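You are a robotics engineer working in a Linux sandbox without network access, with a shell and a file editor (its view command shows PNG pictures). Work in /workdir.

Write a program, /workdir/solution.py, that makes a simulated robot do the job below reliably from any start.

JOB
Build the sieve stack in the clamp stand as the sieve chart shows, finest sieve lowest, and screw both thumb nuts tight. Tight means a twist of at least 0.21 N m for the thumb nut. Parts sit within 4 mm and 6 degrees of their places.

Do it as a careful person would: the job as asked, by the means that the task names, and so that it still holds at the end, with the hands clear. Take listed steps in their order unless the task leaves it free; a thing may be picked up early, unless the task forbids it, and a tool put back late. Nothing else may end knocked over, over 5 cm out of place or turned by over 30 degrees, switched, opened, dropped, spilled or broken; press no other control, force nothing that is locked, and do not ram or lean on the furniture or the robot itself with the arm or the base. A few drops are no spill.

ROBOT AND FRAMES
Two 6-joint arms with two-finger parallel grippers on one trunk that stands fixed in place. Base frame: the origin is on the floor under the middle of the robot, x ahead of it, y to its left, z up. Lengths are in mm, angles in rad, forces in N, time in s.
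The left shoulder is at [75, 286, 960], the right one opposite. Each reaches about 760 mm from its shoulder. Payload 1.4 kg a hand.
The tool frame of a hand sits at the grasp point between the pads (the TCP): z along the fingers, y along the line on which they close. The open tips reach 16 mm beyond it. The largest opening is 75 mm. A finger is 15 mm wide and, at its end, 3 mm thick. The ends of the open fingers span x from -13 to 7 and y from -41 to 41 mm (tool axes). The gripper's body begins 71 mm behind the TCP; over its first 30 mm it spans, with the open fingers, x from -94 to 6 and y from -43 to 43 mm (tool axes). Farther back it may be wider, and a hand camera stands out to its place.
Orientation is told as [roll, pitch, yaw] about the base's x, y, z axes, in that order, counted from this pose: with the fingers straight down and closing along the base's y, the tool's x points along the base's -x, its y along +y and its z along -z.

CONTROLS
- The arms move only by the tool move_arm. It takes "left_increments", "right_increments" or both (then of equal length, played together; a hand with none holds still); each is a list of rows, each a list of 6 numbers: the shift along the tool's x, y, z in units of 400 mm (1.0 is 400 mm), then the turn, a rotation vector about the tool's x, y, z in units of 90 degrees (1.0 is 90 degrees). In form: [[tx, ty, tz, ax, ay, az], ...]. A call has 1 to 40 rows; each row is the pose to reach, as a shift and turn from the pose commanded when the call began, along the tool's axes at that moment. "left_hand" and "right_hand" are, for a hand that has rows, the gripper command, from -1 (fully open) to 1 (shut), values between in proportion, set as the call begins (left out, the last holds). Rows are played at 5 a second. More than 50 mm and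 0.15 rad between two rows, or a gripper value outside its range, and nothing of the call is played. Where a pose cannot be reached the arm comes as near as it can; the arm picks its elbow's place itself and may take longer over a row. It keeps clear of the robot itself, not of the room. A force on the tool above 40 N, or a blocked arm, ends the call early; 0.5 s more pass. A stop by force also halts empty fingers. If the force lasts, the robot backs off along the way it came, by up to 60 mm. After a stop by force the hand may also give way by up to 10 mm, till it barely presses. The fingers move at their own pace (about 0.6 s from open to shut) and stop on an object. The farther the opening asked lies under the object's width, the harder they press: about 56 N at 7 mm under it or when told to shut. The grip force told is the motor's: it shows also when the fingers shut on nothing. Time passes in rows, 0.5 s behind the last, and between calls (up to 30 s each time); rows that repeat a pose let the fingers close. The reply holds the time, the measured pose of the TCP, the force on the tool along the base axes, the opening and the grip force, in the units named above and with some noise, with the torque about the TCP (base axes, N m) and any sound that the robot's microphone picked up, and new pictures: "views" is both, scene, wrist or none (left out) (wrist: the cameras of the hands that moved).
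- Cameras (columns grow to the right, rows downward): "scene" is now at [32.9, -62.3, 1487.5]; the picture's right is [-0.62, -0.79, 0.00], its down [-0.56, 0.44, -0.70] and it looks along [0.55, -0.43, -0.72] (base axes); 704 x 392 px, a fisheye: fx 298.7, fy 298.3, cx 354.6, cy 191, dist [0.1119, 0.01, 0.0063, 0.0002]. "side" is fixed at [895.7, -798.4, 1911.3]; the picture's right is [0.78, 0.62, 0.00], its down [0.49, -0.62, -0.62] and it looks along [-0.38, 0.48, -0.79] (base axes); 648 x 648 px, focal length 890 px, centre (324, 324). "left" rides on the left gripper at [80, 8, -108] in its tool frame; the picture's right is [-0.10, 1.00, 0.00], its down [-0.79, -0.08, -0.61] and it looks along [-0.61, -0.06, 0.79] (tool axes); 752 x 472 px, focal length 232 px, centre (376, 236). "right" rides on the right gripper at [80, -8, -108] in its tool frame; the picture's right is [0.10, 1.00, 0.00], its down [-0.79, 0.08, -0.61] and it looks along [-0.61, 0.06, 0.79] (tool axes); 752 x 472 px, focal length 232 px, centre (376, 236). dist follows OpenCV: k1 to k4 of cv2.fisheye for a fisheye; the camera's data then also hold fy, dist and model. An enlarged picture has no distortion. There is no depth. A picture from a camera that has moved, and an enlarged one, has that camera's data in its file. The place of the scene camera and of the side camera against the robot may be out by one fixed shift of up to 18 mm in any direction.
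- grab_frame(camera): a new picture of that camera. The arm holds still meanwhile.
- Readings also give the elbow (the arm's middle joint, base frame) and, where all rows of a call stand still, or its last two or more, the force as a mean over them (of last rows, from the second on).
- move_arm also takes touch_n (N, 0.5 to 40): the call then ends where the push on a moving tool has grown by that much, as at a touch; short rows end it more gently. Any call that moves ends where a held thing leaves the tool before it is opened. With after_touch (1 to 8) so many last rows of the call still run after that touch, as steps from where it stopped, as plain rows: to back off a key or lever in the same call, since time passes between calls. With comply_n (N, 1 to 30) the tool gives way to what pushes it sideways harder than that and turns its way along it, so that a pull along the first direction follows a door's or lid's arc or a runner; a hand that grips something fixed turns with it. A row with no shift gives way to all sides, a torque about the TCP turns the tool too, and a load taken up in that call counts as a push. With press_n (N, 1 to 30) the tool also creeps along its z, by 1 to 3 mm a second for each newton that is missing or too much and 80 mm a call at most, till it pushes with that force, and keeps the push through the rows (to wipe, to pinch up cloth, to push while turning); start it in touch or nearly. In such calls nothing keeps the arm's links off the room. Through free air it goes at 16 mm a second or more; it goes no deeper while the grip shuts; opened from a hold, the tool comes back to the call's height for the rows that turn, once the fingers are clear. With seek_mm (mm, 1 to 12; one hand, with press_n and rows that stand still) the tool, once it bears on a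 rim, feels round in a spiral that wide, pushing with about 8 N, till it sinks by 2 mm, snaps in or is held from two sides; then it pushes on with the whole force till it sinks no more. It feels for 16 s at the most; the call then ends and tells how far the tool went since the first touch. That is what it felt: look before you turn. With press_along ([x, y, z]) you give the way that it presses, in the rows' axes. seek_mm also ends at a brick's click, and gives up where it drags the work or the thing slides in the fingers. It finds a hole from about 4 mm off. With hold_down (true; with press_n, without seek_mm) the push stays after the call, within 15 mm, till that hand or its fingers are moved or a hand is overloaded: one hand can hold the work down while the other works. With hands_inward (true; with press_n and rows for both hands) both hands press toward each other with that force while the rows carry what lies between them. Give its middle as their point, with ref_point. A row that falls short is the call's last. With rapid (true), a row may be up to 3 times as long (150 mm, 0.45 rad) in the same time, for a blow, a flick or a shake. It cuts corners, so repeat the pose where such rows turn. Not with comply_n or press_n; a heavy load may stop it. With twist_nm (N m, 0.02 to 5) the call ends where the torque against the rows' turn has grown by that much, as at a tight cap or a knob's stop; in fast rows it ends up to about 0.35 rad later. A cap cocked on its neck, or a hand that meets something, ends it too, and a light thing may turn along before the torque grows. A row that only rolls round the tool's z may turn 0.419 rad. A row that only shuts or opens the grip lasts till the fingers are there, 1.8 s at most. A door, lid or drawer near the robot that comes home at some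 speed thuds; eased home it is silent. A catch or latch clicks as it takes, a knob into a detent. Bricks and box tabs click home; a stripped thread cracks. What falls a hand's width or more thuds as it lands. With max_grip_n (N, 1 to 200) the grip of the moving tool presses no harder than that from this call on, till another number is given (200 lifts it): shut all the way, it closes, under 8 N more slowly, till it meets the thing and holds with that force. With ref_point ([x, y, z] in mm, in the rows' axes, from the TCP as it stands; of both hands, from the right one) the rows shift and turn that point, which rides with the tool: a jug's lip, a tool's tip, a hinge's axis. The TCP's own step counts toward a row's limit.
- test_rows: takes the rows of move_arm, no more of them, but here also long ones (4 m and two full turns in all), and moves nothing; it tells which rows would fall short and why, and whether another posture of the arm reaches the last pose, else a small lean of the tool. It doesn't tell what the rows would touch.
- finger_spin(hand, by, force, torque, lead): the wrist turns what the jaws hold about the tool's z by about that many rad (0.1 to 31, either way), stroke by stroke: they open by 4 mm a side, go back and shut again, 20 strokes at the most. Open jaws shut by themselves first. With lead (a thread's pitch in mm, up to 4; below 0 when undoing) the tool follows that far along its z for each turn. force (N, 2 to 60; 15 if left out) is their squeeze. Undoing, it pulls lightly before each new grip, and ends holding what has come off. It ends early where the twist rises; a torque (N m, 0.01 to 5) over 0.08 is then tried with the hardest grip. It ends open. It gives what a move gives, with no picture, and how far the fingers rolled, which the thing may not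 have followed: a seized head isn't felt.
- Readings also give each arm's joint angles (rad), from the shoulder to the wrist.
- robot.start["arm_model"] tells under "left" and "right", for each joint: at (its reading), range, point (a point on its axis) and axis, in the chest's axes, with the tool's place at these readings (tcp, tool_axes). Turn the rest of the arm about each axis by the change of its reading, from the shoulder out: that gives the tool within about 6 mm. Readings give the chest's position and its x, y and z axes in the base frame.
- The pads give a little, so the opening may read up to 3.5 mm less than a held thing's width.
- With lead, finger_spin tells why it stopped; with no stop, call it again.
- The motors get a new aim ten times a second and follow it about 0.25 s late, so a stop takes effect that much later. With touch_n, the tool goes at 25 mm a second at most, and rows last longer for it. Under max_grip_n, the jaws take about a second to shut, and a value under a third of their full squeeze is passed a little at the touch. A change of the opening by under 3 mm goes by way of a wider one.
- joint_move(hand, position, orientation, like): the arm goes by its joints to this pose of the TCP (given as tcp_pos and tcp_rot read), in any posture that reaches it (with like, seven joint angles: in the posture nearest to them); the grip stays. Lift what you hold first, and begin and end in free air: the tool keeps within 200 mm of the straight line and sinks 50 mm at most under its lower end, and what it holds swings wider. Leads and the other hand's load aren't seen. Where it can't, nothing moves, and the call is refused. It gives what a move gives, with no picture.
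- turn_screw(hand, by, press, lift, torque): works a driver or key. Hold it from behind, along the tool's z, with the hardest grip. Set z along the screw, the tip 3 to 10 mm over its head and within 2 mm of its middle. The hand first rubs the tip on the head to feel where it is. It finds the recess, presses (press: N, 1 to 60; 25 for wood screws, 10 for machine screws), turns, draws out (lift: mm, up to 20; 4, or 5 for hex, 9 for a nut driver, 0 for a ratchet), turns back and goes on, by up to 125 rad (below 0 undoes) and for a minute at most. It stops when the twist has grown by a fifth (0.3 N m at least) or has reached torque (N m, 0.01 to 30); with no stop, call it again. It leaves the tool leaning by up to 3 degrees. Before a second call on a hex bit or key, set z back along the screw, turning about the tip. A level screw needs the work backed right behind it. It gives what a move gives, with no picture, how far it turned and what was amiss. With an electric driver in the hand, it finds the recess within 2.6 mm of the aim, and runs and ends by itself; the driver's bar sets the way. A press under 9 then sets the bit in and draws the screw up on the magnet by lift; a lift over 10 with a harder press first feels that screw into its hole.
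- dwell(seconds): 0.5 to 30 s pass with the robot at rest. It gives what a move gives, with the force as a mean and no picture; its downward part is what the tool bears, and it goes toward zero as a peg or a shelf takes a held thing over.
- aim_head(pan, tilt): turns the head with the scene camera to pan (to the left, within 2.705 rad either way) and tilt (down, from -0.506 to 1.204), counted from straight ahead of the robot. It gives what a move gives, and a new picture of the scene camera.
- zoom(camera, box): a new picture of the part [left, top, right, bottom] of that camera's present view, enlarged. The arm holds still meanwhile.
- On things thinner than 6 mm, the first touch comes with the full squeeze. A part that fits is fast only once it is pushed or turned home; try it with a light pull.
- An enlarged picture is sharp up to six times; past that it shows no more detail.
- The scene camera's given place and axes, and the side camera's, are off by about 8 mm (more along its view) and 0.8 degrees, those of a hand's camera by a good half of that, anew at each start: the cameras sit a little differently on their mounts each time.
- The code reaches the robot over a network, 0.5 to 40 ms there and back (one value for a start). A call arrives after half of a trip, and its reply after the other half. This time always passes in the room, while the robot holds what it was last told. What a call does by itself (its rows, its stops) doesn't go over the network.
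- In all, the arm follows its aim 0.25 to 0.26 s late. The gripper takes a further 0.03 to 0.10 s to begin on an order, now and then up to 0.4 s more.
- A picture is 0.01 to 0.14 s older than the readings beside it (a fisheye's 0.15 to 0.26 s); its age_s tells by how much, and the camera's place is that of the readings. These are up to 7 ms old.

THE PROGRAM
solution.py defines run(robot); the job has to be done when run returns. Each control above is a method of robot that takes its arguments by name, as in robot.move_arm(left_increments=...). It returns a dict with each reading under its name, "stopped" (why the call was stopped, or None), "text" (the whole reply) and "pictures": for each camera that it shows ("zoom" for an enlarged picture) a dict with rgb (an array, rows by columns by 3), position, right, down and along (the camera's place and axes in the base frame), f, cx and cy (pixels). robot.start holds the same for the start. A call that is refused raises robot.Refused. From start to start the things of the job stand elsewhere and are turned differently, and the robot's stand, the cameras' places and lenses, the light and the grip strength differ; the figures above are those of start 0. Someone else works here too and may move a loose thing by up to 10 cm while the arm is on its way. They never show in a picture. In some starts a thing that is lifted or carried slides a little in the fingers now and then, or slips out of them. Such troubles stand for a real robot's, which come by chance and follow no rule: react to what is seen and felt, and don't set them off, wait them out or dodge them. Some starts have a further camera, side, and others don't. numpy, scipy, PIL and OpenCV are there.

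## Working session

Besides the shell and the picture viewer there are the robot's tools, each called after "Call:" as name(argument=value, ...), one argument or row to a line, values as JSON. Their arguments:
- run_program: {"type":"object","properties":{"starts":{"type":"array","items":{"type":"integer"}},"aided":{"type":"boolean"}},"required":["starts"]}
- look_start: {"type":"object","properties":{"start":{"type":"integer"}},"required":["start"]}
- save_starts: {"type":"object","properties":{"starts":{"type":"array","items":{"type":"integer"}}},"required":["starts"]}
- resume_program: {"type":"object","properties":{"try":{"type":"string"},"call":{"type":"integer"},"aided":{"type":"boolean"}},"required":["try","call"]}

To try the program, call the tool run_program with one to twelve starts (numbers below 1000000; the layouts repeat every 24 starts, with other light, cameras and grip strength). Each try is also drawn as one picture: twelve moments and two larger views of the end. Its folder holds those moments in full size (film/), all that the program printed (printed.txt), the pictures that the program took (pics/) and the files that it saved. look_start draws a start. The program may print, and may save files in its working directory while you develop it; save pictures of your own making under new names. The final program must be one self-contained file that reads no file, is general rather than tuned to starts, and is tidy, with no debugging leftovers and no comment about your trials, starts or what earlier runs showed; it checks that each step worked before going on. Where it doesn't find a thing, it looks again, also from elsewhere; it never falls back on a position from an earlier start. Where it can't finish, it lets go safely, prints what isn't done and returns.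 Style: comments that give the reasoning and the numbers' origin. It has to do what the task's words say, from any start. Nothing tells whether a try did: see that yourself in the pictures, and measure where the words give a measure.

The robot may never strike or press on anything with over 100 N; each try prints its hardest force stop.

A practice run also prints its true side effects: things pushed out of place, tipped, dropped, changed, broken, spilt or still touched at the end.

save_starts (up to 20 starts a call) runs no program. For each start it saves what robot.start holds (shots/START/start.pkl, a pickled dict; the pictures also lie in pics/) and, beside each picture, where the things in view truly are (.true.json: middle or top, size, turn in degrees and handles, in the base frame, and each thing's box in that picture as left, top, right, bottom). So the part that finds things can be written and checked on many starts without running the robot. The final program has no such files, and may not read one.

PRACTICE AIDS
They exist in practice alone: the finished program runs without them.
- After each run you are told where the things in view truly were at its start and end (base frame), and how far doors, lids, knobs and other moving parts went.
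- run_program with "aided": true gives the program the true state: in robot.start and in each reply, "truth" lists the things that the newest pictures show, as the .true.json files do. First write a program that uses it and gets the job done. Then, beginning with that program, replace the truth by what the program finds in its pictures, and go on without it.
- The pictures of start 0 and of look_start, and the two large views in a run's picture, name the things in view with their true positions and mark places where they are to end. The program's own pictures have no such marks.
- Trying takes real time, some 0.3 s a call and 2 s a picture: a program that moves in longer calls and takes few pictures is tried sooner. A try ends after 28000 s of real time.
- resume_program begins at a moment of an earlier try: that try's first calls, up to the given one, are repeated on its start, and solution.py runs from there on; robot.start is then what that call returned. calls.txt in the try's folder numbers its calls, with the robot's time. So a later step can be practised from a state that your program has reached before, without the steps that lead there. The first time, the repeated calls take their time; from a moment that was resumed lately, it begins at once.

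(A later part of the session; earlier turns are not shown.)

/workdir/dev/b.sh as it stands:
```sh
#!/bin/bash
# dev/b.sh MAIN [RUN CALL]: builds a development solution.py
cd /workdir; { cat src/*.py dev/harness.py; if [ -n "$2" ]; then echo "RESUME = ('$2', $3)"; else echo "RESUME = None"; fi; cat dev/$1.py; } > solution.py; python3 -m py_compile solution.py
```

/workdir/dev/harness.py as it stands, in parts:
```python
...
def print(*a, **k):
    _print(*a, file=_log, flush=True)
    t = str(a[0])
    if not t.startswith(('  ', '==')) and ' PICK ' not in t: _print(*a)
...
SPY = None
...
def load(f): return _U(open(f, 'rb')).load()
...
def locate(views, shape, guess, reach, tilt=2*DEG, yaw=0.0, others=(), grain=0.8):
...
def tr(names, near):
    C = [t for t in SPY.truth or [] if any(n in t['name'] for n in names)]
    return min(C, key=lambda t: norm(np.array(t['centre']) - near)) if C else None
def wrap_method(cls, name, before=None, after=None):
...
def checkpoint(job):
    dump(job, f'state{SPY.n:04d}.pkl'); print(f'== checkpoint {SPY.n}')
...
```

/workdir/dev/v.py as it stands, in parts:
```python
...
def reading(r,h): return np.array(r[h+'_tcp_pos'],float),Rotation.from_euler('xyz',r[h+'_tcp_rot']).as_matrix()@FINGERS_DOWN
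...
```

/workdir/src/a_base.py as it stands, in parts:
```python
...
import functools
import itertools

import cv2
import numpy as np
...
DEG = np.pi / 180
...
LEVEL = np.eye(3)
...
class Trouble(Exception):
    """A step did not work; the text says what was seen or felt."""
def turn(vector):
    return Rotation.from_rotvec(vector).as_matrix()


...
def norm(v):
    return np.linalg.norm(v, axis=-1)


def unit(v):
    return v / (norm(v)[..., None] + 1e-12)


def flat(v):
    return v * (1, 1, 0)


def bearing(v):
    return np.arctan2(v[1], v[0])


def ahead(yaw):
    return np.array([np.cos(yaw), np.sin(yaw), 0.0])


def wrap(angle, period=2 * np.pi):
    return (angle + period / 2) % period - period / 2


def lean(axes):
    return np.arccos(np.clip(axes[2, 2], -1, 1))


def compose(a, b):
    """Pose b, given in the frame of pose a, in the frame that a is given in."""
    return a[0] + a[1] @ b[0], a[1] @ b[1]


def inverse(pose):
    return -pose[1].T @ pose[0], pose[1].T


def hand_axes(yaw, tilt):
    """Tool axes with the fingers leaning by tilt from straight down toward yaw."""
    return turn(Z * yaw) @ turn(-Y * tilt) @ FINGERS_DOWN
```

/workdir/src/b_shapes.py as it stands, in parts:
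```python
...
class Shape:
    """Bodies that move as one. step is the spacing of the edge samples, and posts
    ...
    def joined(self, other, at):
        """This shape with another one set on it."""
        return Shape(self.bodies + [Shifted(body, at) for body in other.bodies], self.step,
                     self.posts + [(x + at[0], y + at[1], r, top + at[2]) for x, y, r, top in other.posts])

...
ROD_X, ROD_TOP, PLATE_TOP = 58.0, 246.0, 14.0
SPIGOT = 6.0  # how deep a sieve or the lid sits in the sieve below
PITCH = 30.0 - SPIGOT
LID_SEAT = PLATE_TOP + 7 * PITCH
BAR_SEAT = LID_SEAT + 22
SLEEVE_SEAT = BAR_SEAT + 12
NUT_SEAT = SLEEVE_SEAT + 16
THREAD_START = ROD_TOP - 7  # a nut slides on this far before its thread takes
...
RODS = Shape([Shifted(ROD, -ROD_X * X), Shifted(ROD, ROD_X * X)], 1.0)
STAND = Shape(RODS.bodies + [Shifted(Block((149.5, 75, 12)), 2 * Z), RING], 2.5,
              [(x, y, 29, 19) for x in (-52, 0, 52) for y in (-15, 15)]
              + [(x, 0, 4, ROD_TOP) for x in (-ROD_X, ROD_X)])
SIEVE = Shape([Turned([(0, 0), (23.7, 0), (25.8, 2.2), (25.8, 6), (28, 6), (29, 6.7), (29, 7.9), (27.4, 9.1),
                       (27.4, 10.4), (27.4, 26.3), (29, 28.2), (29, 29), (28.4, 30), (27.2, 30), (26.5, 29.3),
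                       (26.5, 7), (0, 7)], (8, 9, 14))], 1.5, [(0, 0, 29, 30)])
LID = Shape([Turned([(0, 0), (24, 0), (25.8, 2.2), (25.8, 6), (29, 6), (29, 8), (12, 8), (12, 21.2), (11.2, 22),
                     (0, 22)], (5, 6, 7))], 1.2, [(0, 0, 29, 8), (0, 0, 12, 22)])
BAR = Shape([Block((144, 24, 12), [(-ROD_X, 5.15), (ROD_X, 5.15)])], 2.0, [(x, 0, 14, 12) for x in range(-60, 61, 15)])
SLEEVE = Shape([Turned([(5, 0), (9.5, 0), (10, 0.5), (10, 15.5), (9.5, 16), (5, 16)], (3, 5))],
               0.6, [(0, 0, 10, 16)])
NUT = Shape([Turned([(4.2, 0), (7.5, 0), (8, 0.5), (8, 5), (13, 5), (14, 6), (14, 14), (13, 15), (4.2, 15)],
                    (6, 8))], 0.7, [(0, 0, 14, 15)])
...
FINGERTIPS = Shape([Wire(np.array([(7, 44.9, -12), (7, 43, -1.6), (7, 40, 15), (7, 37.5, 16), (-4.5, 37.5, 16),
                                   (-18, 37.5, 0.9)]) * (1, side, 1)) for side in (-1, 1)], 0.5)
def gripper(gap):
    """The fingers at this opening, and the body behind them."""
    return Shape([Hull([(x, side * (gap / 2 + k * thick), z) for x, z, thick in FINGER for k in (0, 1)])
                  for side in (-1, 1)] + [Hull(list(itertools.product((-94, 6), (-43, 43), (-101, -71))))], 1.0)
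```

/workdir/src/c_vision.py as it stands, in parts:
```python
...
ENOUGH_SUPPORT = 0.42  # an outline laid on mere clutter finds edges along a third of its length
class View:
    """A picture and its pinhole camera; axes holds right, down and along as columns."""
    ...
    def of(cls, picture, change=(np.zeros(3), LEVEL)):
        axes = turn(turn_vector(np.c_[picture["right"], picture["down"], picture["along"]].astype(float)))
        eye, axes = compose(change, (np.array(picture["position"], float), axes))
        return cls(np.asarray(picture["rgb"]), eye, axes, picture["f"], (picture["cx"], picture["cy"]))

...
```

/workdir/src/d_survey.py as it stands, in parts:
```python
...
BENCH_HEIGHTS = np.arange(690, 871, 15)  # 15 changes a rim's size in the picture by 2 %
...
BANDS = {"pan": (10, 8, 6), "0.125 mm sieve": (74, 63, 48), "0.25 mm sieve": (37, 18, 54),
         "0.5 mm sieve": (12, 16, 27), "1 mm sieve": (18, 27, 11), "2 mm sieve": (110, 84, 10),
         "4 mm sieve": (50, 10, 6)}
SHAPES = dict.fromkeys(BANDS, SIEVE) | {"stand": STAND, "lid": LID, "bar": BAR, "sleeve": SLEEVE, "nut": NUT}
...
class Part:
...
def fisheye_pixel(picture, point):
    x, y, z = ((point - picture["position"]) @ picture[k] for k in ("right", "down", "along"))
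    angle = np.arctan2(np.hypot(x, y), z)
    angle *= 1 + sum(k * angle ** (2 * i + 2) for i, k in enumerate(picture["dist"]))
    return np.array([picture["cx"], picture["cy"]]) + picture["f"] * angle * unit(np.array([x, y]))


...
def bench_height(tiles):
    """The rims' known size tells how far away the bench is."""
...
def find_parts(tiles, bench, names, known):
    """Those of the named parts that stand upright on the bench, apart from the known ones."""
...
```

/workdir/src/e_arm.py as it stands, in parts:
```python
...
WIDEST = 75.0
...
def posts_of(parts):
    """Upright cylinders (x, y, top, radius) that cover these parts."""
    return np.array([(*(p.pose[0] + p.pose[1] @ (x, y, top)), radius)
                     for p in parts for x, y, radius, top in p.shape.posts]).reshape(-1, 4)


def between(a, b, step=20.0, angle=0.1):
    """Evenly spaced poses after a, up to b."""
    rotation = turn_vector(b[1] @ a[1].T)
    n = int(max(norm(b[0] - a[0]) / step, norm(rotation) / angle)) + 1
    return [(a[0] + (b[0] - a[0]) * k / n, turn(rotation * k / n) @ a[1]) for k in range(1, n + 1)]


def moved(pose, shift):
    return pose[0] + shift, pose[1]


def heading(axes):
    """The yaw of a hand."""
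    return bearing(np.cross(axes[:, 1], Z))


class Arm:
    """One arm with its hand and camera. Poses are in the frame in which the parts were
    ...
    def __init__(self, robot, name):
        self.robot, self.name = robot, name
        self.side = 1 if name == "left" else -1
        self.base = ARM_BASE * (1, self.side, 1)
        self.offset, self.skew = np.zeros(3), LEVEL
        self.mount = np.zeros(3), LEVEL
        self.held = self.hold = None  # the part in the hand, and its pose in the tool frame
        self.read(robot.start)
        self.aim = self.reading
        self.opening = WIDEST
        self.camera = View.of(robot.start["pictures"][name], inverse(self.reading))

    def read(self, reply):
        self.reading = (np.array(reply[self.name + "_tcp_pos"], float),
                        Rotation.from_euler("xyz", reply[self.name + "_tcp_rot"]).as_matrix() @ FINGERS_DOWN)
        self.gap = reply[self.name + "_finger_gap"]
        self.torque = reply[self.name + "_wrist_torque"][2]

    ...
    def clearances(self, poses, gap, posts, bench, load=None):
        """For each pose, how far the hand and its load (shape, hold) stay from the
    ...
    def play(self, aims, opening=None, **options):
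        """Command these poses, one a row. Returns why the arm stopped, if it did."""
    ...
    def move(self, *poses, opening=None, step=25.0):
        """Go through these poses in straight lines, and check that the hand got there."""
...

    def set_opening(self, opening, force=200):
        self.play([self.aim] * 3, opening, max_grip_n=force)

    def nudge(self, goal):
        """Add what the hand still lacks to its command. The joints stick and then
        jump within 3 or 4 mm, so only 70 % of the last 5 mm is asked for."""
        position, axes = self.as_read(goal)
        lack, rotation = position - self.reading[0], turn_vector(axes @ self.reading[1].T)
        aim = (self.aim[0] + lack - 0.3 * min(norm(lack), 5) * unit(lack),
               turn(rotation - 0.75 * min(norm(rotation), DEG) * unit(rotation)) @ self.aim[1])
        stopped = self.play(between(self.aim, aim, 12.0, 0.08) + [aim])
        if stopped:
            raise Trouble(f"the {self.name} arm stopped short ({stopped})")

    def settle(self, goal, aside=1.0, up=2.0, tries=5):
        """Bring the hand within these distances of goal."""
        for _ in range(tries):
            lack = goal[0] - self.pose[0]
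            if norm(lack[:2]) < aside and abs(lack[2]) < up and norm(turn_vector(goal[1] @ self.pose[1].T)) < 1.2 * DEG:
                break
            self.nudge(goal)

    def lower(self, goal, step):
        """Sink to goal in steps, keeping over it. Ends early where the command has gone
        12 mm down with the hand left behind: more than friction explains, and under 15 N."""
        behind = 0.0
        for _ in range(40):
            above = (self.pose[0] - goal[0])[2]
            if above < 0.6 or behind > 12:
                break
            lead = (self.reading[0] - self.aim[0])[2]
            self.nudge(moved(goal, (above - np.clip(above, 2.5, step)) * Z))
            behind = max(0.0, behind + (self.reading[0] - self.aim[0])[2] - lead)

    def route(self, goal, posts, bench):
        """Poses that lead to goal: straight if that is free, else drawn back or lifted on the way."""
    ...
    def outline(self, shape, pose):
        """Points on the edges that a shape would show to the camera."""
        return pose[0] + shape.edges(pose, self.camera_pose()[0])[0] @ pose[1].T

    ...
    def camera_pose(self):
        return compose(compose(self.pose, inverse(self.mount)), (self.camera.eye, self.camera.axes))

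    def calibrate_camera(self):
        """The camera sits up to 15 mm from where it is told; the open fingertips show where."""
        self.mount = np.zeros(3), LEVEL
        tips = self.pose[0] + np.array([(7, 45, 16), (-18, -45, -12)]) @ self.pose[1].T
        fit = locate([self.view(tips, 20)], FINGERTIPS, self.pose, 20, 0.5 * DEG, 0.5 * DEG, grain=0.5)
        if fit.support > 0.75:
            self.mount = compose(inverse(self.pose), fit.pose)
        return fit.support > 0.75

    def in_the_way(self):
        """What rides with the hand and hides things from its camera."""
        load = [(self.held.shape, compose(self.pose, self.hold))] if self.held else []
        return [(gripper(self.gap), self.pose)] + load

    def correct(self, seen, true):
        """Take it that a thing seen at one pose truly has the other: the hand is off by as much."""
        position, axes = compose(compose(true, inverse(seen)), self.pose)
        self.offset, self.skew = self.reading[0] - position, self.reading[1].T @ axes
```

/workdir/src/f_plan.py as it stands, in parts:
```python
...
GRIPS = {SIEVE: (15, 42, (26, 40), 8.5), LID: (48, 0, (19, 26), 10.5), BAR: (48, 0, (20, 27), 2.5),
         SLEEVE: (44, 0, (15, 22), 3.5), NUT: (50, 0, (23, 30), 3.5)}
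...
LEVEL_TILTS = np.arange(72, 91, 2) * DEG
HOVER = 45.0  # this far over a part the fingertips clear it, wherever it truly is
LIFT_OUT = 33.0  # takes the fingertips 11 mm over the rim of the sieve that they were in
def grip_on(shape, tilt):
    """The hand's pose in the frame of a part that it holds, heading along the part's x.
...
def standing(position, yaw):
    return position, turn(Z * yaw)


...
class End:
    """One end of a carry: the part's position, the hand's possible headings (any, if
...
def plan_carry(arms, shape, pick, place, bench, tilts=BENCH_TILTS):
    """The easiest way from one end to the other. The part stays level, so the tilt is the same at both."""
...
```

```bash
cd /workdir && cat > src/g_job.py <<'E'
# ---------------------------------------------------------------------------
# Building the stack.
# ---------------------------------------------------------------------------

# Each part's seat in the stand's frame, in the chart's order.
SEATS = ([(name, (PLATE_TOP + level * PITCH) * Z) for level, name in enumerate(BANDS)]
         + [("lid", LID_SEAT * Z), ("bar", BAR_SEAT * Z)]
         + [(name, x * X + z * Z) for name, z in (("sleeve", SLEEVE_SEAT), ("nut", THREAD_START))
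            for x in (-ROD_X, ROD_X)])

# How far over its seat a part is still engaged with what is under it.
ENGAGED = {SIEVE: SPIGOT, LID: SPIGOT, BAR: ROD_TOP - BAR_SEAT, SLEEVE: ROD_TOP - SLEEVE_SEAT,
           NUT: ROD_TOP - THREAD_START}


class Job:
    """What is known of the bench, and the steps that fit the parts."""

    def __init__(self, robot):
        self.robot = robot
        self.arms = [Arm(robot, "left"), Arm(robot, "right")]
        self.working = None  # the arm that is not parked
        self.bench = None
        self.stand = None  # its shape grows with each part that is fitted
        self.at_stand = {}  # each arm's offset and skew when it last saw the stand
        self.to_fit = list(SEATS)
        self.fitted = []  # the parts on their seats, with poses in the stand's frame
        self.loose = []
        self.last_left = None  # a part where it was last brought, in the stand's frame
        self.spots = []  # where sieves have stood: places that surely are bench

    # -- getting about --

    def posts(self, without=None):
        return posts_of([p for p in [self.stand, *self.loose] if p and p is not without])

    def facing(self):
        """The heading that goes in between the rods."""
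        return wrap(bearing(self.stand.pose[1][:, 1]), np.pi)

    def travel(self, arm, goal, opening=None):
        if self.working not in (None, arm):
            self.park(self.working)
        self.working, arm.free_height = arm, 0
        arm.move(*arm.route(goal, self.posts(), self.bench or 0), opening=opening)

    def park(self, arm):
        """Beside the shoulder, out of the head camera's view and of the other arm's way."""
        pose = np.array([170, 450 * arm.side, 1000]) - arm.offset, hand_axes(54 * DEG * arm.side, 0)
        self.travel(arm, pose, WIDEST)
        self.working = None

    def back_out(self):
        """After a step has failed: lift the hand free, and put its load back where it was taken."""
        arm = self.working
        if arm:
            arm.rise()
            if arm.held:
                pose, arm.offset, arm.skew = arm.taken_at
                self.set_down(arm, pose)

    # -- looking --

    def head_tiles(self, pan):
        """Enlarged pictures of the bench; 130 px of the fisheye are about 350 mm there."""
        picture = self.robot.aim_head(pan=pan, tilt=0.95)["pictures"]["scene"]
        tiles = []
        for x, y in itertools.product((380, 600), (300, 40, -220, -480)):
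            middle = np.clip(fisheye_pixel(picture, np.array([x, y, BENCH_HEIGHTS.mean()])), 66,
                             np.array(picture["rgb"].shape[1::-1]) - 66)
            box = np.r_[middle - 65, middle + 65].astype(int).tolist()
            tiles.append(View.of(self.robot.zoom(camera="scene", box=box)["pictures"]["zoom"]))
        return tiles

    def survey(self):
        """Find the stand and all parts that are not yet fitted, and let each hand find the stand."""
        for arm in self.arms:
            self.park(arm)
        for pan in (-0.12, 0.15, -0.4):
            tiles = self.head_tiles(pan)
            self.bench = self.bench if self.stand else bench_height(tiles)
            for seen in find_parts(tiles, self.bench, ["stand"], []):
                # With its x always to the left, each seat stays the same from look to look.
                self.stand = Part("stand", STAND, standing(seen.pose[0], bearing(seen.pose[1][:, 0]) % np.pi))
            if self.stand:
                break
        else:
            raise Trouble("the stand is not to be seen")
        self.assemble()
        self.loose = find_parts(tiles, self.bench, [name for name, _ in self.to_fit], [self.stand])
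        self.spots = self.spots or [p.pose[0] for p in self.loose if p.shape is SIEVE]
        left, self.last_left = self.last_left, None
        if left and left.name in self.missing():
            self.loose.append(Part(left.name, left.shape, compose(self.stand.pose, left.pose)))
        for arm in self.arms:
            arm.calibrate_camera()
            self.meet_stand(arm)
            if self.missing():
                self.look_from_hand(arm)

    def missing(self):
        return list((Counter(name for name, _ in self.to_fit) - Counter(p.name for p in self.loose)).elements())

    def assemble(self, without=None):
        self.stand.shape = STAND
        for part in self.fitted:
            if part is not without:
                self.stand.shape = self.stand.shape.joined(part.shape, part.pose[0])

    def meet_stand(self, arm):
        """A first look at the stand, from so far that no error of the arm matters."""
        facing = self.facing()
        self.travel(arm, (self.stand.pose[0] - 150 * ahead(facing) + 150 * Z, hand_axes(facing, 50 * DEG)))
        self.sight_stand(arm, 45)
        self.sight_stand(arm, 12)

    def look_from_hand(self, arm):
        """Look for the missing parts from beside the stand, past what may hide them from the head."""
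        beside = self.stand.pose[0] + 150 * arm.side * Y
        self.travel(arm, (beside - 130 * X + 160 * Z, hand_axes(0, 10 * DEG)))
        self.sight_stand(arm, 30)
        tiles = [arm.view(beside + [(x, y, 0)], 90) for x, y in itertools.product((-100, 80), (-110, 110))]
        self.loose += find_parts(tiles, self.bench, self.missing(), [self.stand, *self.loose])

    def hiding(self, arm, part):
        """What may hide a part from the hand's camera."""
        return arm.in_the_way() + [(p.shape, p.pose) for p in [self.stand, *self.loose]
                                   if p is not part and norm(flat(p.pose[0] - part.pose[0])) < 150]

    def sight_part(self, arm, part, reach):
        """Look at a loose part and bring the hand's pose and the part's into agreement."""
        view = arm.view(arm.outline(part.shape, part.pose), reach + 3)
        grain = max(0.45 * part.shape.step, reach / 30)
        angle = (1 + reach / 10) * DEG
        fit = locate([view], part.shape, part.pose, reach, angle, angle * (part.shape is BAR),
                     self.hiding(arm, part), grain * (1 + (part.shape is BAR)))
        if fit.support < ENOUGH_SUPPORT:
            raise Trouble(f"the {part.name} is not where it was seen before")
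        # Height, tilt and up to 12 mm sideways are the arm's errors; more means that the part lies elsewhere.
        shift = flat(fit.pose[0] - part.pose[0])
        part.pose = standing(part.pose[0] + unit(shift) * max(0, norm(shift) - 12), bearing(fit.pose[1][:, 0]))
        arm.correct(fit.pose, part.pose)

    def sight_stand(self, arm, reach, seat=None):
        """Look at the stand, all of it or the level of one seat, and at the hand's load.
        Corrects the hand's pose by the stand and returns the picture."""
        stand = self.stand
        points = arm.outline(stand.shape, stand.pose)
        if seat:
            points = points[np.abs(points[:, 2] - seat[0][2] + 10) < 55]
        if arm.held:
            points = np.r_[points, arm.outline(arm.held.shape, compose(arm.pose, arm.hold))]
        for reach in (reach, reach + 20):
            view = arm.view(points, reach)
            angle = min(1 + reach / 7, 6) * DEG
            fit = locate([view], stand.shape, stand.pose, reach, angle, angle, self.hiding(arm, stand),
                         0.5 + reach / 20)
            if fit.support > ENOUGH_SUPPORT:
                arm.correct(fit.pose, stand.pose)
                view.eye, view.axes = arm.camera_pose()
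                self.at_stand[arm] = arm.offset, arm.skew
                return view
        raise Trouble(f"the {arm.name} hand's camera does not find the stand")

    def sight_load(self, arm, reach, views=None):
        """See how the part lies in the fingers; it may have slid since the last look."""
        part = arm.held
        if not arm.holding():
            arm.held = None
            raise Trouble(f"the {part.name} is not in the fingers, which read {arm.gap:.0f} mm")
        for reach in (reach, 14):
            views = views or [arm.view(arm.outline(part.shape, compose(arm.pose, arm.hold)), reach + 3)]
            fit = locate(views, part.shape, compose(arm.pose, arm.hold), reach, reach * DEG,
                         reach / 3 * DEG * (part.shape is BAR),
                         [(gripper(arm.gap), arm.pose), (self.stand.shape, self.stand.pose)],
                         (0.45 if reach < 14 else 0.7) * part.shape.step)
            if fit.support > ENOUGH_SUPPORT:
                arm.hold = compose(inverse(arm.pose), fit.pose)
                return
            views = None
        raise Trouble(f"the {part.name} does not lie in the fingers as it was taken")

    def sight_rod(self, arm, wide, tip):
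        """The stack has some play against the rods, so they alone, and a close look
        at this tip, have the last word. Returns that picture."""
        close = arm.view(tip + np.outer((-14, 18), Z), 6)
        stack = Shape(self.stand.shape.bodies[len(RODS.bodies):], 1.0)
        fit = locate([wide, close], RODS, self.stand.pose, 3, 0.6 * DEG, 2 * DEG,
                     arm.in_the_way() + [(stack, self.stand.pose)], 0.6)
        if fit.support > ENOUGH_SUPPORT:
            arm.correct(fit.pose, self.stand.pose)
            wide.eye, wide.axes = close.eye, close.axes = arm.camera_pose()
        return close

    def sight_fit(self, arm, seat, engaged):
        """How far the held part is from its seat: the bar at its worse hole, all else at its axis."""
        holes = np.outer((-ROD_X, ROD_X) if arm.held.shape is BAR else 0, X)
        views = [self.sight_stand(arm, 7, seat)]
        if engaged > SPIGOT:
            views.append(self.sight_rod(arm, views[0], seat[0] + seat[1] @ holes[-1] + engaged * Z))
        self.sight_load(arm, 3, views)
        position, axes = compose(arm.pose, arm.hold)
        return max(position - seat[0] + holes @ (axes - seat[1]).T, key=lambda miss: norm(miss[:2]))

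    # -- carrying --

    def pick(self, carry, part):
        arm, shape = carry.arm, part.shape
        free, holding, _, _ = GRIPS[shape]
        grip = grip_on(shape, carry.tilt)
        part.pose = standing(part.pose[0], carry.pick_yaw)
        # A level hand comes in along the bar, from beyond its end, and sees it from below.
        level = carry.tilt in LEVEL_TILTS
        approach = -1.8 * ahead(carry.pick_yaw) if level else Z

        def before(distance):
            return moved(compose(part.pose, grip), distance * approach)

        self.travel(arm, before(HOVER + 10), free)
        arm.free_height = before(0)[0][2] + HOVER + 10
        if level:
            self.sight_stand(arm, 25)
        self.sight_part(arm, part, 8 if level else 25)
        arm.settle(before(28), 1.5, 4)
        self.sight_part(arm, part, 7)
        arm.nudge(before(12))
        arm.settle(before(0), 1.2, 1.2)
        self.sight_part(arm, part, 5)
        arm.settle(before(0), 1.2, 1.2)
        arm.set_opening(holding)
        self.loose.remove(part)
        arm.held, arm.hold = part, compose(inverse(arm.pose), part.pose)
        arm.taken_at = part.pose, arm.offset, arm.skew
        arm.rise()
        self.sight_load(arm, 6)

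    def set_down(self, arm, pose):
        """Stand the load at this pose, by feel, and lift the hand clear of it."""
        goal = compose(pose, inverse(arm.hold))
        self.travel(arm, moved(goal, HOVER * Z))
        arm.free_height = goal[0][2] + HOVER + 10
        arm.lower(moved(goal, -20 * Z), 8)
        self.release(arm, pose)
        arm.rise()

    def release(self, arm, pose):
        part, arm.held = arm.held, None
        part.pose = pose
        self.loose.append(part)
        self.note_left(part, pose)
        arm.set_opening(GRIPS[part.shape][0])

    def note_left(self, part, pose):
        self.last_left = Part(part.name, part.shape, compose(inverse(self.stand.pose), pose))

    def bring_over(self, arm, seat, engaged):
        """Hold the part level and 4 mm clear over its seat. The joints' play moves
        it by a mm or so at each step, so the demand eases from look to look."""
        self.sight_fit(arm, seat, engaged)
        for tolerance in np.linspace(0.8, 1.8, 6) * (1 if arm.held.shape is NUT else 1.4):
            arm.settle(compose(moved(seat, (engaged + 4) * Z), inverse(arm.hold)), 0.8, 2)
            if norm(self.sight_fit(arm, seat, engaged)[:2]) < tolerance:
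                return
        raise Trouble(f"the {arm.held.name} does not come to rest over its seat")

    def set_on_stand(self, carry, position, engaged):
        arm, part = carry.arm, carry.arm.held
        seat = standing(position, carry.place_yaw)

        def over(height, back=0):
            return compose(moved(seat, height * Z - back * ahead(self.facing())), inverse(arm.hold))

        # A level hand's camera looks upward, and sees enough of the stand to find it
        # only from below the seat. It then keeps it in sight in short stages.
        level = carry.tilt in LEVEL_TILTS
        arm.offset, arm.skew = self.at_stand[arm]
        self.travel(arm, over(-25, 80) if level else over(engaged + 22, 70))
        self.sight_load(arm, 6, [self.sight_stand(arm, 30 if level else 20)])
        for height, back in ((-10, 70), (engaged - 15, 60), (engaged + 8, 35)) if level else ():
            arm.settle(over(height, back), 4, 4)
            self.sight_stand(arm, 10)
        arm.settle(over(engaged + 13, 35 if level else 65), 6, 4)
        arm.nudge(over(engaged + 12))
        arm.free_height = over(engaged + 12)[0][2]
        self.note_left(part, seat)
        for _ in range(3):
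            self.bring_over(arm, seat, engaged)
            arm.lower(over(0), 6)
            # More than half way in, a part is surely guided and drops the rest by itself.
            miss = self.sight_fit(arm, seat, 0) if arm.holding() else np.zeros(3)
            if miss[2] < max(2.5, engaged / 2) and norm(miss[:2]) < 6:
                break
            arm.rise()
        else:
            raise Trouble(f"the {part.name} stops {norm(miss):.0f} mm from its seat")
        self.release(arm, seat)
        arm.settle(moved(arm.pose, (LIFT_OUT if part.shape is SIEVE else 6) * Z), 4, 4)
        arm.nudge(moved(arm.pose, -85 * ahead(heading(arm.pose[1]))))
        arm.free_height = 0

    def check_seated(self, arm, part, at):
        """With the hand clear, see that the part sits on its seat, and count it to the stand."""
        for _ in range(2):
            view = self.sight_stand(arm, 12)
            fit = locate([view], part.shape, part.pose, 5, 6 * DEG, 0, self.hiding(arm, part), 0.45 * part.shape.step)
            miss = fit.pose[0] - part.pose[0]
            if fit.support > ENOUGH_SUPPORT and norm(miss) < 3.5 and lean(fit.pose[1]) < 5 * DEG:
                self.loose.remove(part)
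                self.fitted.append(Part(part.name, part.shape, (at + flat(miss @ self.stand.pose[1]), LEVEL)))
                self.last_left = None
                return self.assemble()
            arm.nudge(moved(arm.pose, -15 * ahead(heading(arm.pose[1]))))
        raise Trouble(f"the {part.name} does not sit on its seat")

    # -- choosing the way --

    def fit_next(self):
        name, at = self.to_fit[0]
        position = compose(self.stand.pose, (at, LEVEL))[0]
        candidates = [p for p in self.loose if p.name == name]
        if not candidates:
            raise Trouble(f"the {name} is not to be seen")
        # One that is left on the stand must be put right before another of its kind comes.
        candidates = [p for p in candidates if self.on_stand(p)] or candidates
        carry, part = (self.carry_for_bar if name == "bar" else self.carry_for)(candidates, position)
        self.pick(carry, part)
        self.set_on_stand(carry, position, ENGAGED[part.shape])
        self.check_seated(carry.arm, part, at)
        self.to_fit.pop(0)

    def on_stand(self, part):
        return part.pose[0][2] > self.bench + PLATE_TOP / 2

    def end_at(self, part):
        along = bearing(part.pose[1][:, 0])
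        return End(part.pose[0], (along, along + np.pi) if part.shape is BAR else None, (0, HOVER + 10),
                   self.posts(part))

    def carry_for(self, candidates, position):
        """The easiest carry to a seat, and its part. Where no arm reaches both, the
        part is first stood on a free spot from which the other arm can take it."""
        shape = candidates[0].shape
        yaws = self.facing() + np.arange(-24, 25, 4) * DEG if shape is SIEVE else None
        seat = End(position, yaws, (ENGAGED[shape] + 13, 0, LIFT_OUT * (shape is SIEVE)), self.posts())
        direct, part = max(((plan_carry(self.arms, shape, self.end_at(p), seat, self.bench), p) for p in candidates),
                           key=lambda option: option[0].ease)
        relays = []
        for spot in self.spots if direct.ease < 3 else ():
            if all(norm(spot - p.pose[0]) > 80 for p in [self.stand, *self.loose]):
                stop = End(spot, None, (0, HOVER + 10), self.posts(part))
                legs = [plan_carry(self.arms, shape, *ends, self.bench)
                        for ends in ((self.end_at(part), stop), (stop, seat))]
                relays.append((min(leg.ease for leg in legs), spot, legs))
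        ease, spot, legs = max(relays, key=lambda relay: relay[0], default=(-np.inf, None, None))
        if ease < direct.ease + 2:
            return direct, part
        self.pick(legs[0], part)
        self.set_down(legs[0].arm, standing(spot, legs[0].place_yaw))
        return legs[1], part

    def carry_for_bar(self, candidates, position):
        """Only a nearly level hand can hold the bar along the rods' line over their tips, and
        such a hand cannot reach down to the bench. So the bar is first laid on the lid's knob,
        across the rods' line. Returns the carry from there onto the rods."""
        bar, = candidates
        posts, facing = self.posts(bar), self.facing()
        heights = ENGAGED[BAR] + 15, 0

        def onto_rods(*yaws):
            rods = End(position, (facing - 90 * DEG, facing + 90 * DEG), heights, posts)
            return plan_carry(self.arms, BAR, End(position, yaws, heights, posts), rods, self.bench, LEVEL_TILTS)

        def onto_knob(yaw):
            return plan_carry(self.arms, BAR, self.end_at(bar), End(position, [yaw], (15, 0), posts), self.bench)

        if self.on_stand(bar):
            return onto_rods(*self.end_at(bar).yaws), bar
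        lay, thread = max(((onto_knob(yaw), onto_rods(yaw)) for yaw in facing + np.arange(-40, 41, 10) * DEG),
                          key=lambda pair: min(carry.ease for carry in pair))
        self.pick(lay, bar)
        self.set_on_stand(lay, position, 0)
        return thread, bar


E
cat > src/h_nuts.py <<'E'
# ---------------------------------------------------------------------------
# Screwing the nuts down.
# ---------------------------------------------------------------------------

THREAD_PITCH = 1.25  # M8
NUT_TILT = 74 * DEG  # gives the longest swings, 105 to 140 degrees
NUT_OPENING = 46.0  # 9 mm of room on each side of the head while the hand swings back
TIGHT = 0.3  # N m: the 0.21 that is asked for, and more than the reading's noise on top


class Swing:
    """No hand can stand upright over a rod, so a nut is taken from the side and turned
    by swinging the whole hand about it, stroke by stroke, clockwise as seen from above."""

    def __init__(self, job, nut):
        self.job, self.nut = job, nut
        self.arm, arc = max(self.free_arcs(), key=lambda option: len(option[1]))
        # The wrist's play is taken up in the first 8 degrees, before the fingers shut.
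        self.yaws = np.linspace(arc[0] - 8 * DEG, arc[-1], 6)
        self.entry = arc[0] - min(45 * DEG, (arc[0] - arc[-1]) / 2)
        self.aims = []  # the commands for the turning point and for each of the yaws
        self.at_start = None  # the arm's offset and skew where a stroke begins

    def place(self):
        return compose(self.job.stand.pose, self.nut.pose)

    def grip(self, yaw, back=0):
        """The head's middle lies 10 mm up, and 3 mm beyond the TCP it is well within the pads."""
        return self.place()[0] + 10 * Z - (3 + back) * ahead(yaw), hand_axes(yaw, NUT_TILT)

    def free_arcs(self):
        job = self.job
        posts = job.posts()
        posts = posts[norm(posts[:, :2] - self.place()[0][:2]) > 6]
        yaws = job.facing() + np.arange(100, -101, -5) * DEG
        poses = [self.grip(yaw) for yaw in yaws]
        for arm in job.arms:
            free = arm.clearances(poses, NUT_OPENING, posts, job.bench) > 9
            free &= [arm.reach([pose]) > 12 for pose in poses]
            for arc in np.split(np.arange(len(yaws)), np.flatnonzero(np.diff(free)) + 1):
                yield arm, yaws[arc[free[arc]]]

    def look(self, reach=10):
        """Correct the hand's pose by the stand and the nut, and return the nut's height over its sleeve."""
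        view = self.job.sight_stand(self.arm, reach, self.place())
        nut = Part("nut", NUT, self.place())
        fit = locate([view], NUT, nut.pose, 2.5, 0.5 * DEG, 0, self.job.hiding(self.arm, nut), 0.4)
        if fit.support < ENOUGH_SUPPORT:
            raise Trouble("the nut is not to be seen on its rod")
        shift = fit.pose[0] - nut.pose[0]
        self.arm.correct(moved(nut.pose, flat(shift) / 2), nut.pose)
        self.nut.pose = moved(self.nut.pose, shift * Z)
        return self.nut.pose[0][2] - NUT_SEAT

    def lack(self, yaw):
        return self.grip(yaw)[0] - self.arm.pose[0]

    def sweep(self, aims, angle, **options):
        """Command these poses in turn, at this angle a row."""
        rows = [pose for a, b in itertools.pairwise([self.arm.aim, *aims]) for pose in between(a, b, 12, angle)]
        return self.arm.play(rows + rows[-1:], **options)

    def __enter__(self):
        """Put the fingers around the nut. A light push tips the stand, so the swing
        is first made with open fingers, to learn the commands that keep them centred."""
        job, arm = self.job, self.arm
        job.travel(arm, self.grip(self.entry, 70), NUT_OPENING)
        job.assemble(without=self.nut)
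        job.sight_stand(arm, 25)
        arm.settle(self.grip(self.entry, 35), 2, 3)
        self.look(8)
        arm.settle(self.grip(self.entry), 2, 3)
        return self

    def rehearse(self):
        arm = self.arm
        self.look()
        last = self.grip(self.yaws[0] + 8 * DEG)
        arm.settle(last, 1, 2)
        self.aims = [arm.aim]
        for yaw in self.yaws:
            pose, aim = self.grip(yaw), self.aims[-1]
            aim = aim[0] + pose[0] - last[0], pose[1] @ last[1].T @ aim[1]
            self.sweep([aim], 0.08)
            self.look()
            self.aims.append(moved(aim, self.lack(yaw) * (1, 1, 0.6)))
            self.at_start = self.at_start or (arm.offset, arm.skew)
            last = pose

    def __exit__(self, *_):
        arm = self.arm
        arm.set_opening(NUT_OPENING)
        arm.settle(self.grip(self.entry), 3, 4)
        arm.nudge(self.grip(self.entry, 85))
        self.job.assemble()

    def swing_back(self):
        """Go to where a stroke begins. Returns the nut's height."""
        now = heading(self.arm.aim[1])
        self.sweep([aim for aim in self.aims[::-1] if heading(aim[1]) > now], 0.14)
        self.sweep(self.aims[1:2], 0.08)
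        self.arm.offset, self.arm.skew = self.at_start
        height = self.look()
        self.at_start = self.arm.offset, self.arm.skew
        lack = self.lack(self.yaws[0])
        self.aims = [moved(aim, 0.6 * lack) for aim in self.aims]
        return height

    def shut(self, force):
        self.arm.play(self.aims[1:2] * 2)
        self.arm.play(self.aims[1:2], 0, max_grip_n=force)
        low, high = GRIPS[NUT][2]
        if not low < self.arm.gap < high:
            raise Trouble(f"the fingers read {self.arm.gap:.0f} mm on the nut")

    def stroke(self):
        """With 4 N the fingers slide on the nut sooner than drag the stand, and sinking
        by 1 mm from yaw to yaw they rather press it onto the bench than lift it."""
        self.shut(4)
        self.sweep([moved(aim, -k * Z) for k, aim in enumerate(self.aims[2:], 1)], 0.09)
        self.arm.set_opening(NUT_OPENING)

    def run_down(self):
        """Turn the nut till it just meets its sleeve."""
        advance = THREAD_PITCH * np.ptp(self.yaws) / (2 * np.pi)
        for _ in range(2 * int((THREAD_START - NUT_SEAT) / advance)):
            height = self.swing_back()
            if height > advance / 2:
                self.stroke()
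            if height < 1.5 * advance:
                return
        raise Trouble(f"the nut stays {height:.1f} mm over its sleeve")


E
python - <<'E'
s=open('/workdir/src/a_base.py').read()
s=s.replace("import itertools\n","import itertools\nfrom collections import Counter\n")
open('/workdir/src/a_base.py','w').write(s)
s=open('/workdir/src/e_arm.py').read()
s=s.replace('''        self.mount = np.zeros(3), LEVEL
        self.held = self.hold = None  # the part in the hand, and its pose in the tool frame
''','''        self.mount, self.calibrated = (np.zeros(3), LEVEL), False
        self.held = self.hold = None  # the part in the hand, and its pose in the tool frame
        self.taken_at = None  # where that part stood, and the offset and skew there
        self.free_height = 0.0  # the hand must rise to this before it may go anywhere else
''')
s=s.replace('''    def set_opening(self, opening, force=200):
        self.play([self.aim] * 3, opening, max_grip_n=force)
''','''    def set_opening(self, opening):
        self.play([self.aim] * 3, opening, max_grip_n=200)

    def holding(self):
        low, high = GRIPS[self.held.shape][2]
        return low < self.gap < high
''')
s=s.replace('''        jump within 3 or 4 mm, so only 70 % of the last 5 mm is asked for."""''','''        jump within 3 or 4 mm, so only 70 % of the last 5 mm is asked for. The command
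        stays within 25 mm of the goal, so that a blocked hand presses with under 30 N."""''')
s=s.replace('''        aim = (self.aim[0] + lack - 0.3 * min(norm(lack), 5) * unit(lack),
               turn(rotation - 0.75 * min(norm(rotation), DEG) * unit(rotation)) @ self.aim[1])
''','''        aim = (position + at_most(self.aim[0] + lack - 0.3 * at_most(lack, 5) - position, 25),
               turn(rotation - 0.75 * at_most(rotation, DEG)) @ self.aim[1])
''')
s=s.replace('''    def lower(self, goal, step):''','''    def rise(self):
        self.settle(moved(self.pose, max(0, self.free_height - self.pose[0][2]) * Z), 5, 6, 3)

    def lower(self, goal, step):''')
a=s.index('    def calibrate_camera'); b=s.index('    def in_the_way')
s=s[:a]+'''    def calibrate_camera(self):
        """The camera sits up to 15 mm from where it is told; the open fingertips show where.
        Where they do not stand out, the hand is turned to put something else behind them."""
        for yaw in (0, -30, 60, -90):
            if self.calibrated:
                return
            if yaw:
                self.move((self.pose[0], turn(Z * yaw * DEG * self.side) @ self.pose[1]))
            tips = self.pose[0] + np.array([(7, 45, 16), (-18, -45, -12)]) @ self.pose[1].T
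            fit = locate([self.view(tips, 20)], FINGERTIPS, self.pose, 20, 0.5 * DEG, 0.5 * DEG, grain=0.5)
            if fit.support > 0.75:
                self.mount, self.calibrated = compose(inverse(self.pose), fit.pose), True
        if not self.calibrated:
            raise Trouble(f"the {self.name} hand's camera does not make out its fingertips")

'''+s[b:]
open('/workdir/src/e_arm.py','w').write(s)
s=open('/workdir/src/a_base.py').read()
s=s.replace('''def flat(v):''','''def at_most(v, length):
    return min(norm(v), length) * unit(v)


def flat(v):''')
open('/workdir/src/a_base.py','w').write(s)
E
cat > dev/m5.py <<'E'
def tru(p):
    t = tr(['nut'], p); s = tr(['clamp stand'], p)
    return f"nut {t and (t['centre'], t['yaw'], t.get('tilt'))} stand {s and (s['centre'][:2], s['yaw'], s.get('tilt'))}"
wrap_method(Swing, 'swing_back', after=lambda s, h: print(f' {SPY.n} t{SPY.t:.0f} h {h:.2f}', s.lack(s.yaws[0]), tru(s.place()[0])))
def main(job):
    x = job.x; arm = x['arm']; old = job.loose; job.loose = []
    job.fitted = [Part(n, SHAPES[n], (b.at, LEVEL)) for (n, _), b in zip(SEATS, job.stand.shape.bodies[4:])]
    job.fitted += [Part('nut', NUT, (compose(inverse(job.stand.pose), p.pose)[0], LEVEL)) for p in old]
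    print([(p.name, p.pose[0]) for p in job.fitted[-5:]]); job.last_left = None; del job.x
    for a in job.arms: a.free_height = 0; a.calibrated = True
    job.assemble(); A, B = job.fitted[-2:]
    s = Swing(job, A); job.assemble(A); s.aims, s.yaws, s.at_start = x['aims'], x['yaws'], x['first']
    s.run_down(); s.__exit__(); checkpoint(job)
    with Swing(job, B) as s:
        arm = s.arm; print(arm.name, s.yaws / DEG)
        s.rehearse(); s.run_down(); job.s = s; checkpoint(job)
        def T(): return SPY.last[arm.name + '_wrist_torque'], SPY.last[arm.name + '_force'], arm.gap, SPY.last[arm.name + '_grasp_force']
        for k in range(10):
            s.swing_back(); s.shut(25); h0 = heading(arm.reading[1]); print(' shut', T())
            st = s.sweep([moved(a, -k * Z) for k, a in enumerate(s.aims[2:4], 1)], .03, twist_nm=0.15)
            t = T(); SPY.grab_frame(camera=arm.name); print(f' turned {(heading(arm.reading[1]) - h0) / DEG:.1f}', st, t, tru(s.place()[0]))
            if st: print(SPY.last['text'][:300]); checkpoint(job); break
            arm.set_opening(NUT_OPENING)
        for k in range(8):
            st = s.sweep([(arm.aim[0], turn(-Z * 2 * DEG) @ arm.aim[1])], .02); t = T(); SPY.grab_frame(camera=arm.name)
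            print(f' more {(heading(arm.aim[1]) - h0) / DEG:.1f} {(heading(arm.reading[1]) - h0) / DEG:.1f}', t, tru(s.place()[0]))
            if t[0][2] > 0.6: break
E
sed -i 's/SPY.n, .survey., len(j.loose)/SPY.n, "survey", len(j.loose)/' dev/harness.py; dev/b.sh m5 023_start0 729
```

```text
(no output)
```

Call:
resume_program(
  try="023_start0",
  call=729,
  aided=true,
)

```text
start 0: the program ran to its end; ended at 1735 s after 276 calls; force stops 0; side effects: none; picture: runs/025_start0/film.png
truly, at the start (base frame, mm): sieve pan middle [571.0, 13.0, 790.0], turned -97.0 degrees; test sieve middle [424.0, 1.0, 790.0], turned -14.0 degrees; test sieve middle [468.0, -374.0, 790.0], turned -65.0 degrees; test sieve middle [527.0, 103.0, 790.0], turned -38.0 degrees; test sieve middle [457.0, -93.0, 790.0], turned -123.0 degrees; test sieve middle [560.0, -290.0, 790.0], turned -87.0 degrees; test sieve middle [417.0, 94.0, 790.0], turned -76.0 degrees; sieve lid middle [449.0, -494.0, 786.0], turned 25.0 degrees; clamp bar middle [396.0, -223.0, 781.0], turned -85.0 degrees; spacer sleeve middle [403.0, -387.0, 783.0], turned -10.0 degrees; spacer sleeve middle [494.0, -4.0, 783.0], turned -66.0 degrees; thumb nut middle [491.0, -290.0, 782.0], turned -104.0 degrees; thumb nut middle [598.0, -370.0, 782.0], turned -17.0 degrees; clamp stand middle [565.0, -140.0, 898.0], turned -90.0 degrees
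truly, at the end (base frame, mm): sieve pan middle [569.0, -145.0, 804.0], turned -117.0 degrees; test sieve middle [569.0, -146.0, 828.0], turned -39.0 degrees; test sieve middle [570.0, -145.0, 852.0], turned -39.0 degrees; test sieve middle [570.0, -145.0, 876.0], turned -67.0 degrees; test sieve middle [570.0, -145.0, 900.0], turned -145.0 degrees; test sieve middle [571.0, -145.0, 924.0], turned -72.0 degrees; test sieve middle [570.0, -145.0, 948.0], turned -97.0 degrees; sieve lid middle [571.0, -145.0, 967.0], turned 76.0 degrees; clamp bar middle [568.0, -145.0, 984.0], turned 96.0 degrees; spacer sleeve middle [574.0, -203.0, 999.0], turned 19.0 degrees; spacer sleeve middle [562.0, -87.0, 998.0], turned -75.0 degrees; thumb nut middle [574.0, -203.0, 1014.0], turned 57.0 degrees; thumb nut middle [563.0, -88.0, 1013.0], turned -153.0 degrees; clamp stand middle [569.0, -145.0, 898.0], turned -85.0 degrees; sieve chart middle [695.0, -256.0, 803.0], turned -89.0 degrees; low spot switch middle [830.0, -199.0, 840.0], turned to 18.0 degrees (shut -18.0, open 18.0)
truly, parts that move: low spot switch turns from -18 (shut) to 18 (open) degrees: 18 at the start, 18 to 18 on the way, 18 at the end; light bar switch turns from -18 (shut) to 18 (open) degrees: 18 at the start, 18 to 18 on the way, 18 at the end
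1673 h 0.18 [-0.1 -0.2 -0.1] nut ([563.0, -88.0, 1014.0], -48.0, 0) stand ([569.0, -145.0], -84.0, 0)
 shut ([0.04, -0.18, 0.0], [-0.8, -0.3, 0.4], 27.3, 21.3)
 turned -41.8 None ([-0.02, 0.07, 0.13], [5.1, 2.0, -0.3], 26.5, 21.3) nut ([562.0, -88.0, 1014.0], -79.0, 0) stand ([568.0, -145.0], -84.0, 0)
 973 t1691 h 0.11 [-0.5 -0.1 -1.1] nut ([563.0, -88.0, 1014.0], -78.0, 0) stand ([569.0, -145.0], -84.0, 0)
 shut ([0.06, -0.04, 0.03], [0.2, -0.5, 0.5], 27.2, 21.3)
 turned -42.0 None ([-0.01, 0.01, 0.15], [4.3, 2.4, -1.1], 26.6, 21.5) nut ([562.0, -88.0, 1014.0], -109.0, 0) stand ([568.0, -145.0], -84.0, 0)
 981 t1707 h 0.20 [-0.3  0.1 -0. ] nut ([563.0, -88.0, 1014.0], -108.0, 0) stand ([569.0, -145.0], -84.0, 0)
 shut ([0.03, -0.1, 0.0], [2.5, -0.3, 1.2], 27.1, 21.0)
 turned -42.0 stopped in row 27 (right hand): the torque grew by the amount asked; the commanded pose is now the measured one ([0.03, 0.07, 0.04], [1.5, 0.1, 0.0], 26.6, 21.0) nut ([563.0, -88.0, 1013.0], -139.0, 0) stand ([568.0, -145.0], -85.0, 0)
t: 1719.3
left_tcp_pos: [170.2, 448.6, 999.5]
left_tcp_rot: [0.019, -0.031, 0.876]
left_force: [-0.1, 0.9, 0.6]
left_wrist_torque: [-0.01, 0.01, 0.0]
left_finger_gap: 75.1
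left_grasp_force: 0.1
left_joint angles: [-0.909, -0.192, 0.0, 1.916, 1.384, 1.588, -0.033]
left_elbow: [42.2, 276.3, 1217.8]
ri
 more -44.0 -43.6 ([0.06, 0.08, 0.15], [4.1, -0.2, -0.4], 26.6, 21.4) nut ([563.0, -88.0, 1013.0], -141.0, 0) stand ([568.0, -145.0], -85.0, 0)
 more -46.0 -45.5 ([0.1, 0.06, 0.16], [2.9, -0.6, 0.5], 26.6, 21.1) nut ([563.0, -88.0, 1013.0], -143.0, 0) stand ([569.0, -145.0], -85.0, 0)
 more -48.0 -47.4 ([0.03, -0.01, 0.16], [2.4, 0.0, -0.3], 26.6, 21.1) nut ([563.0, -88.0, 1013.0], -144.0, 0) stand ([568.0, -145.0], -85.0, 0)
 more -50.0 -49.4 ([0.12, 0.02, 0.2], [2.1, -0.5, 0.7], 26.6, 21.1) nut ([563.0, -88.0, 1013.0], -146.0, 0) stand ([568.0, -145.0], -85.0, 0)
 more -52.0 -51.0 ([0.13, -0.03, 0.14], [0.5, -0.4, -0.3], 26.6, 21.1) nut ([562.0, -88.0, 1014.0], -148.0, 0) stand ([568.0, -145.0], -85.0, 0)
 more -54.0 -53.2 ([-0.03, 0.15, 0.13], [2.3, 0.7, 1.2], 26.6, 21.5) nut ([562.0, -88.0, 1014.0], -150.0, 0) stand ([568.0, -145.0], -85.0, 0)
 more -56.0 -55.0 ([0.01, 0.05, 0.14], [-0.2, -1.1, 0.6], 26.6, 20.6) nut ([562.0, -88.0, 1013.0], -151.0, 0) stand ([568.0, -145.0], -85.0, 0)
 more -58.0 -57.1 ([-0.01, 0.01, 0.14], [0.3, -1.7, -0.2], 26.6, 21.1) nut ([561.0, -88.0, 1014.0], -153.0, 0) stand ([568.0, -145.0], -85.0, 0)
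calls 1005 t 1734.7
```

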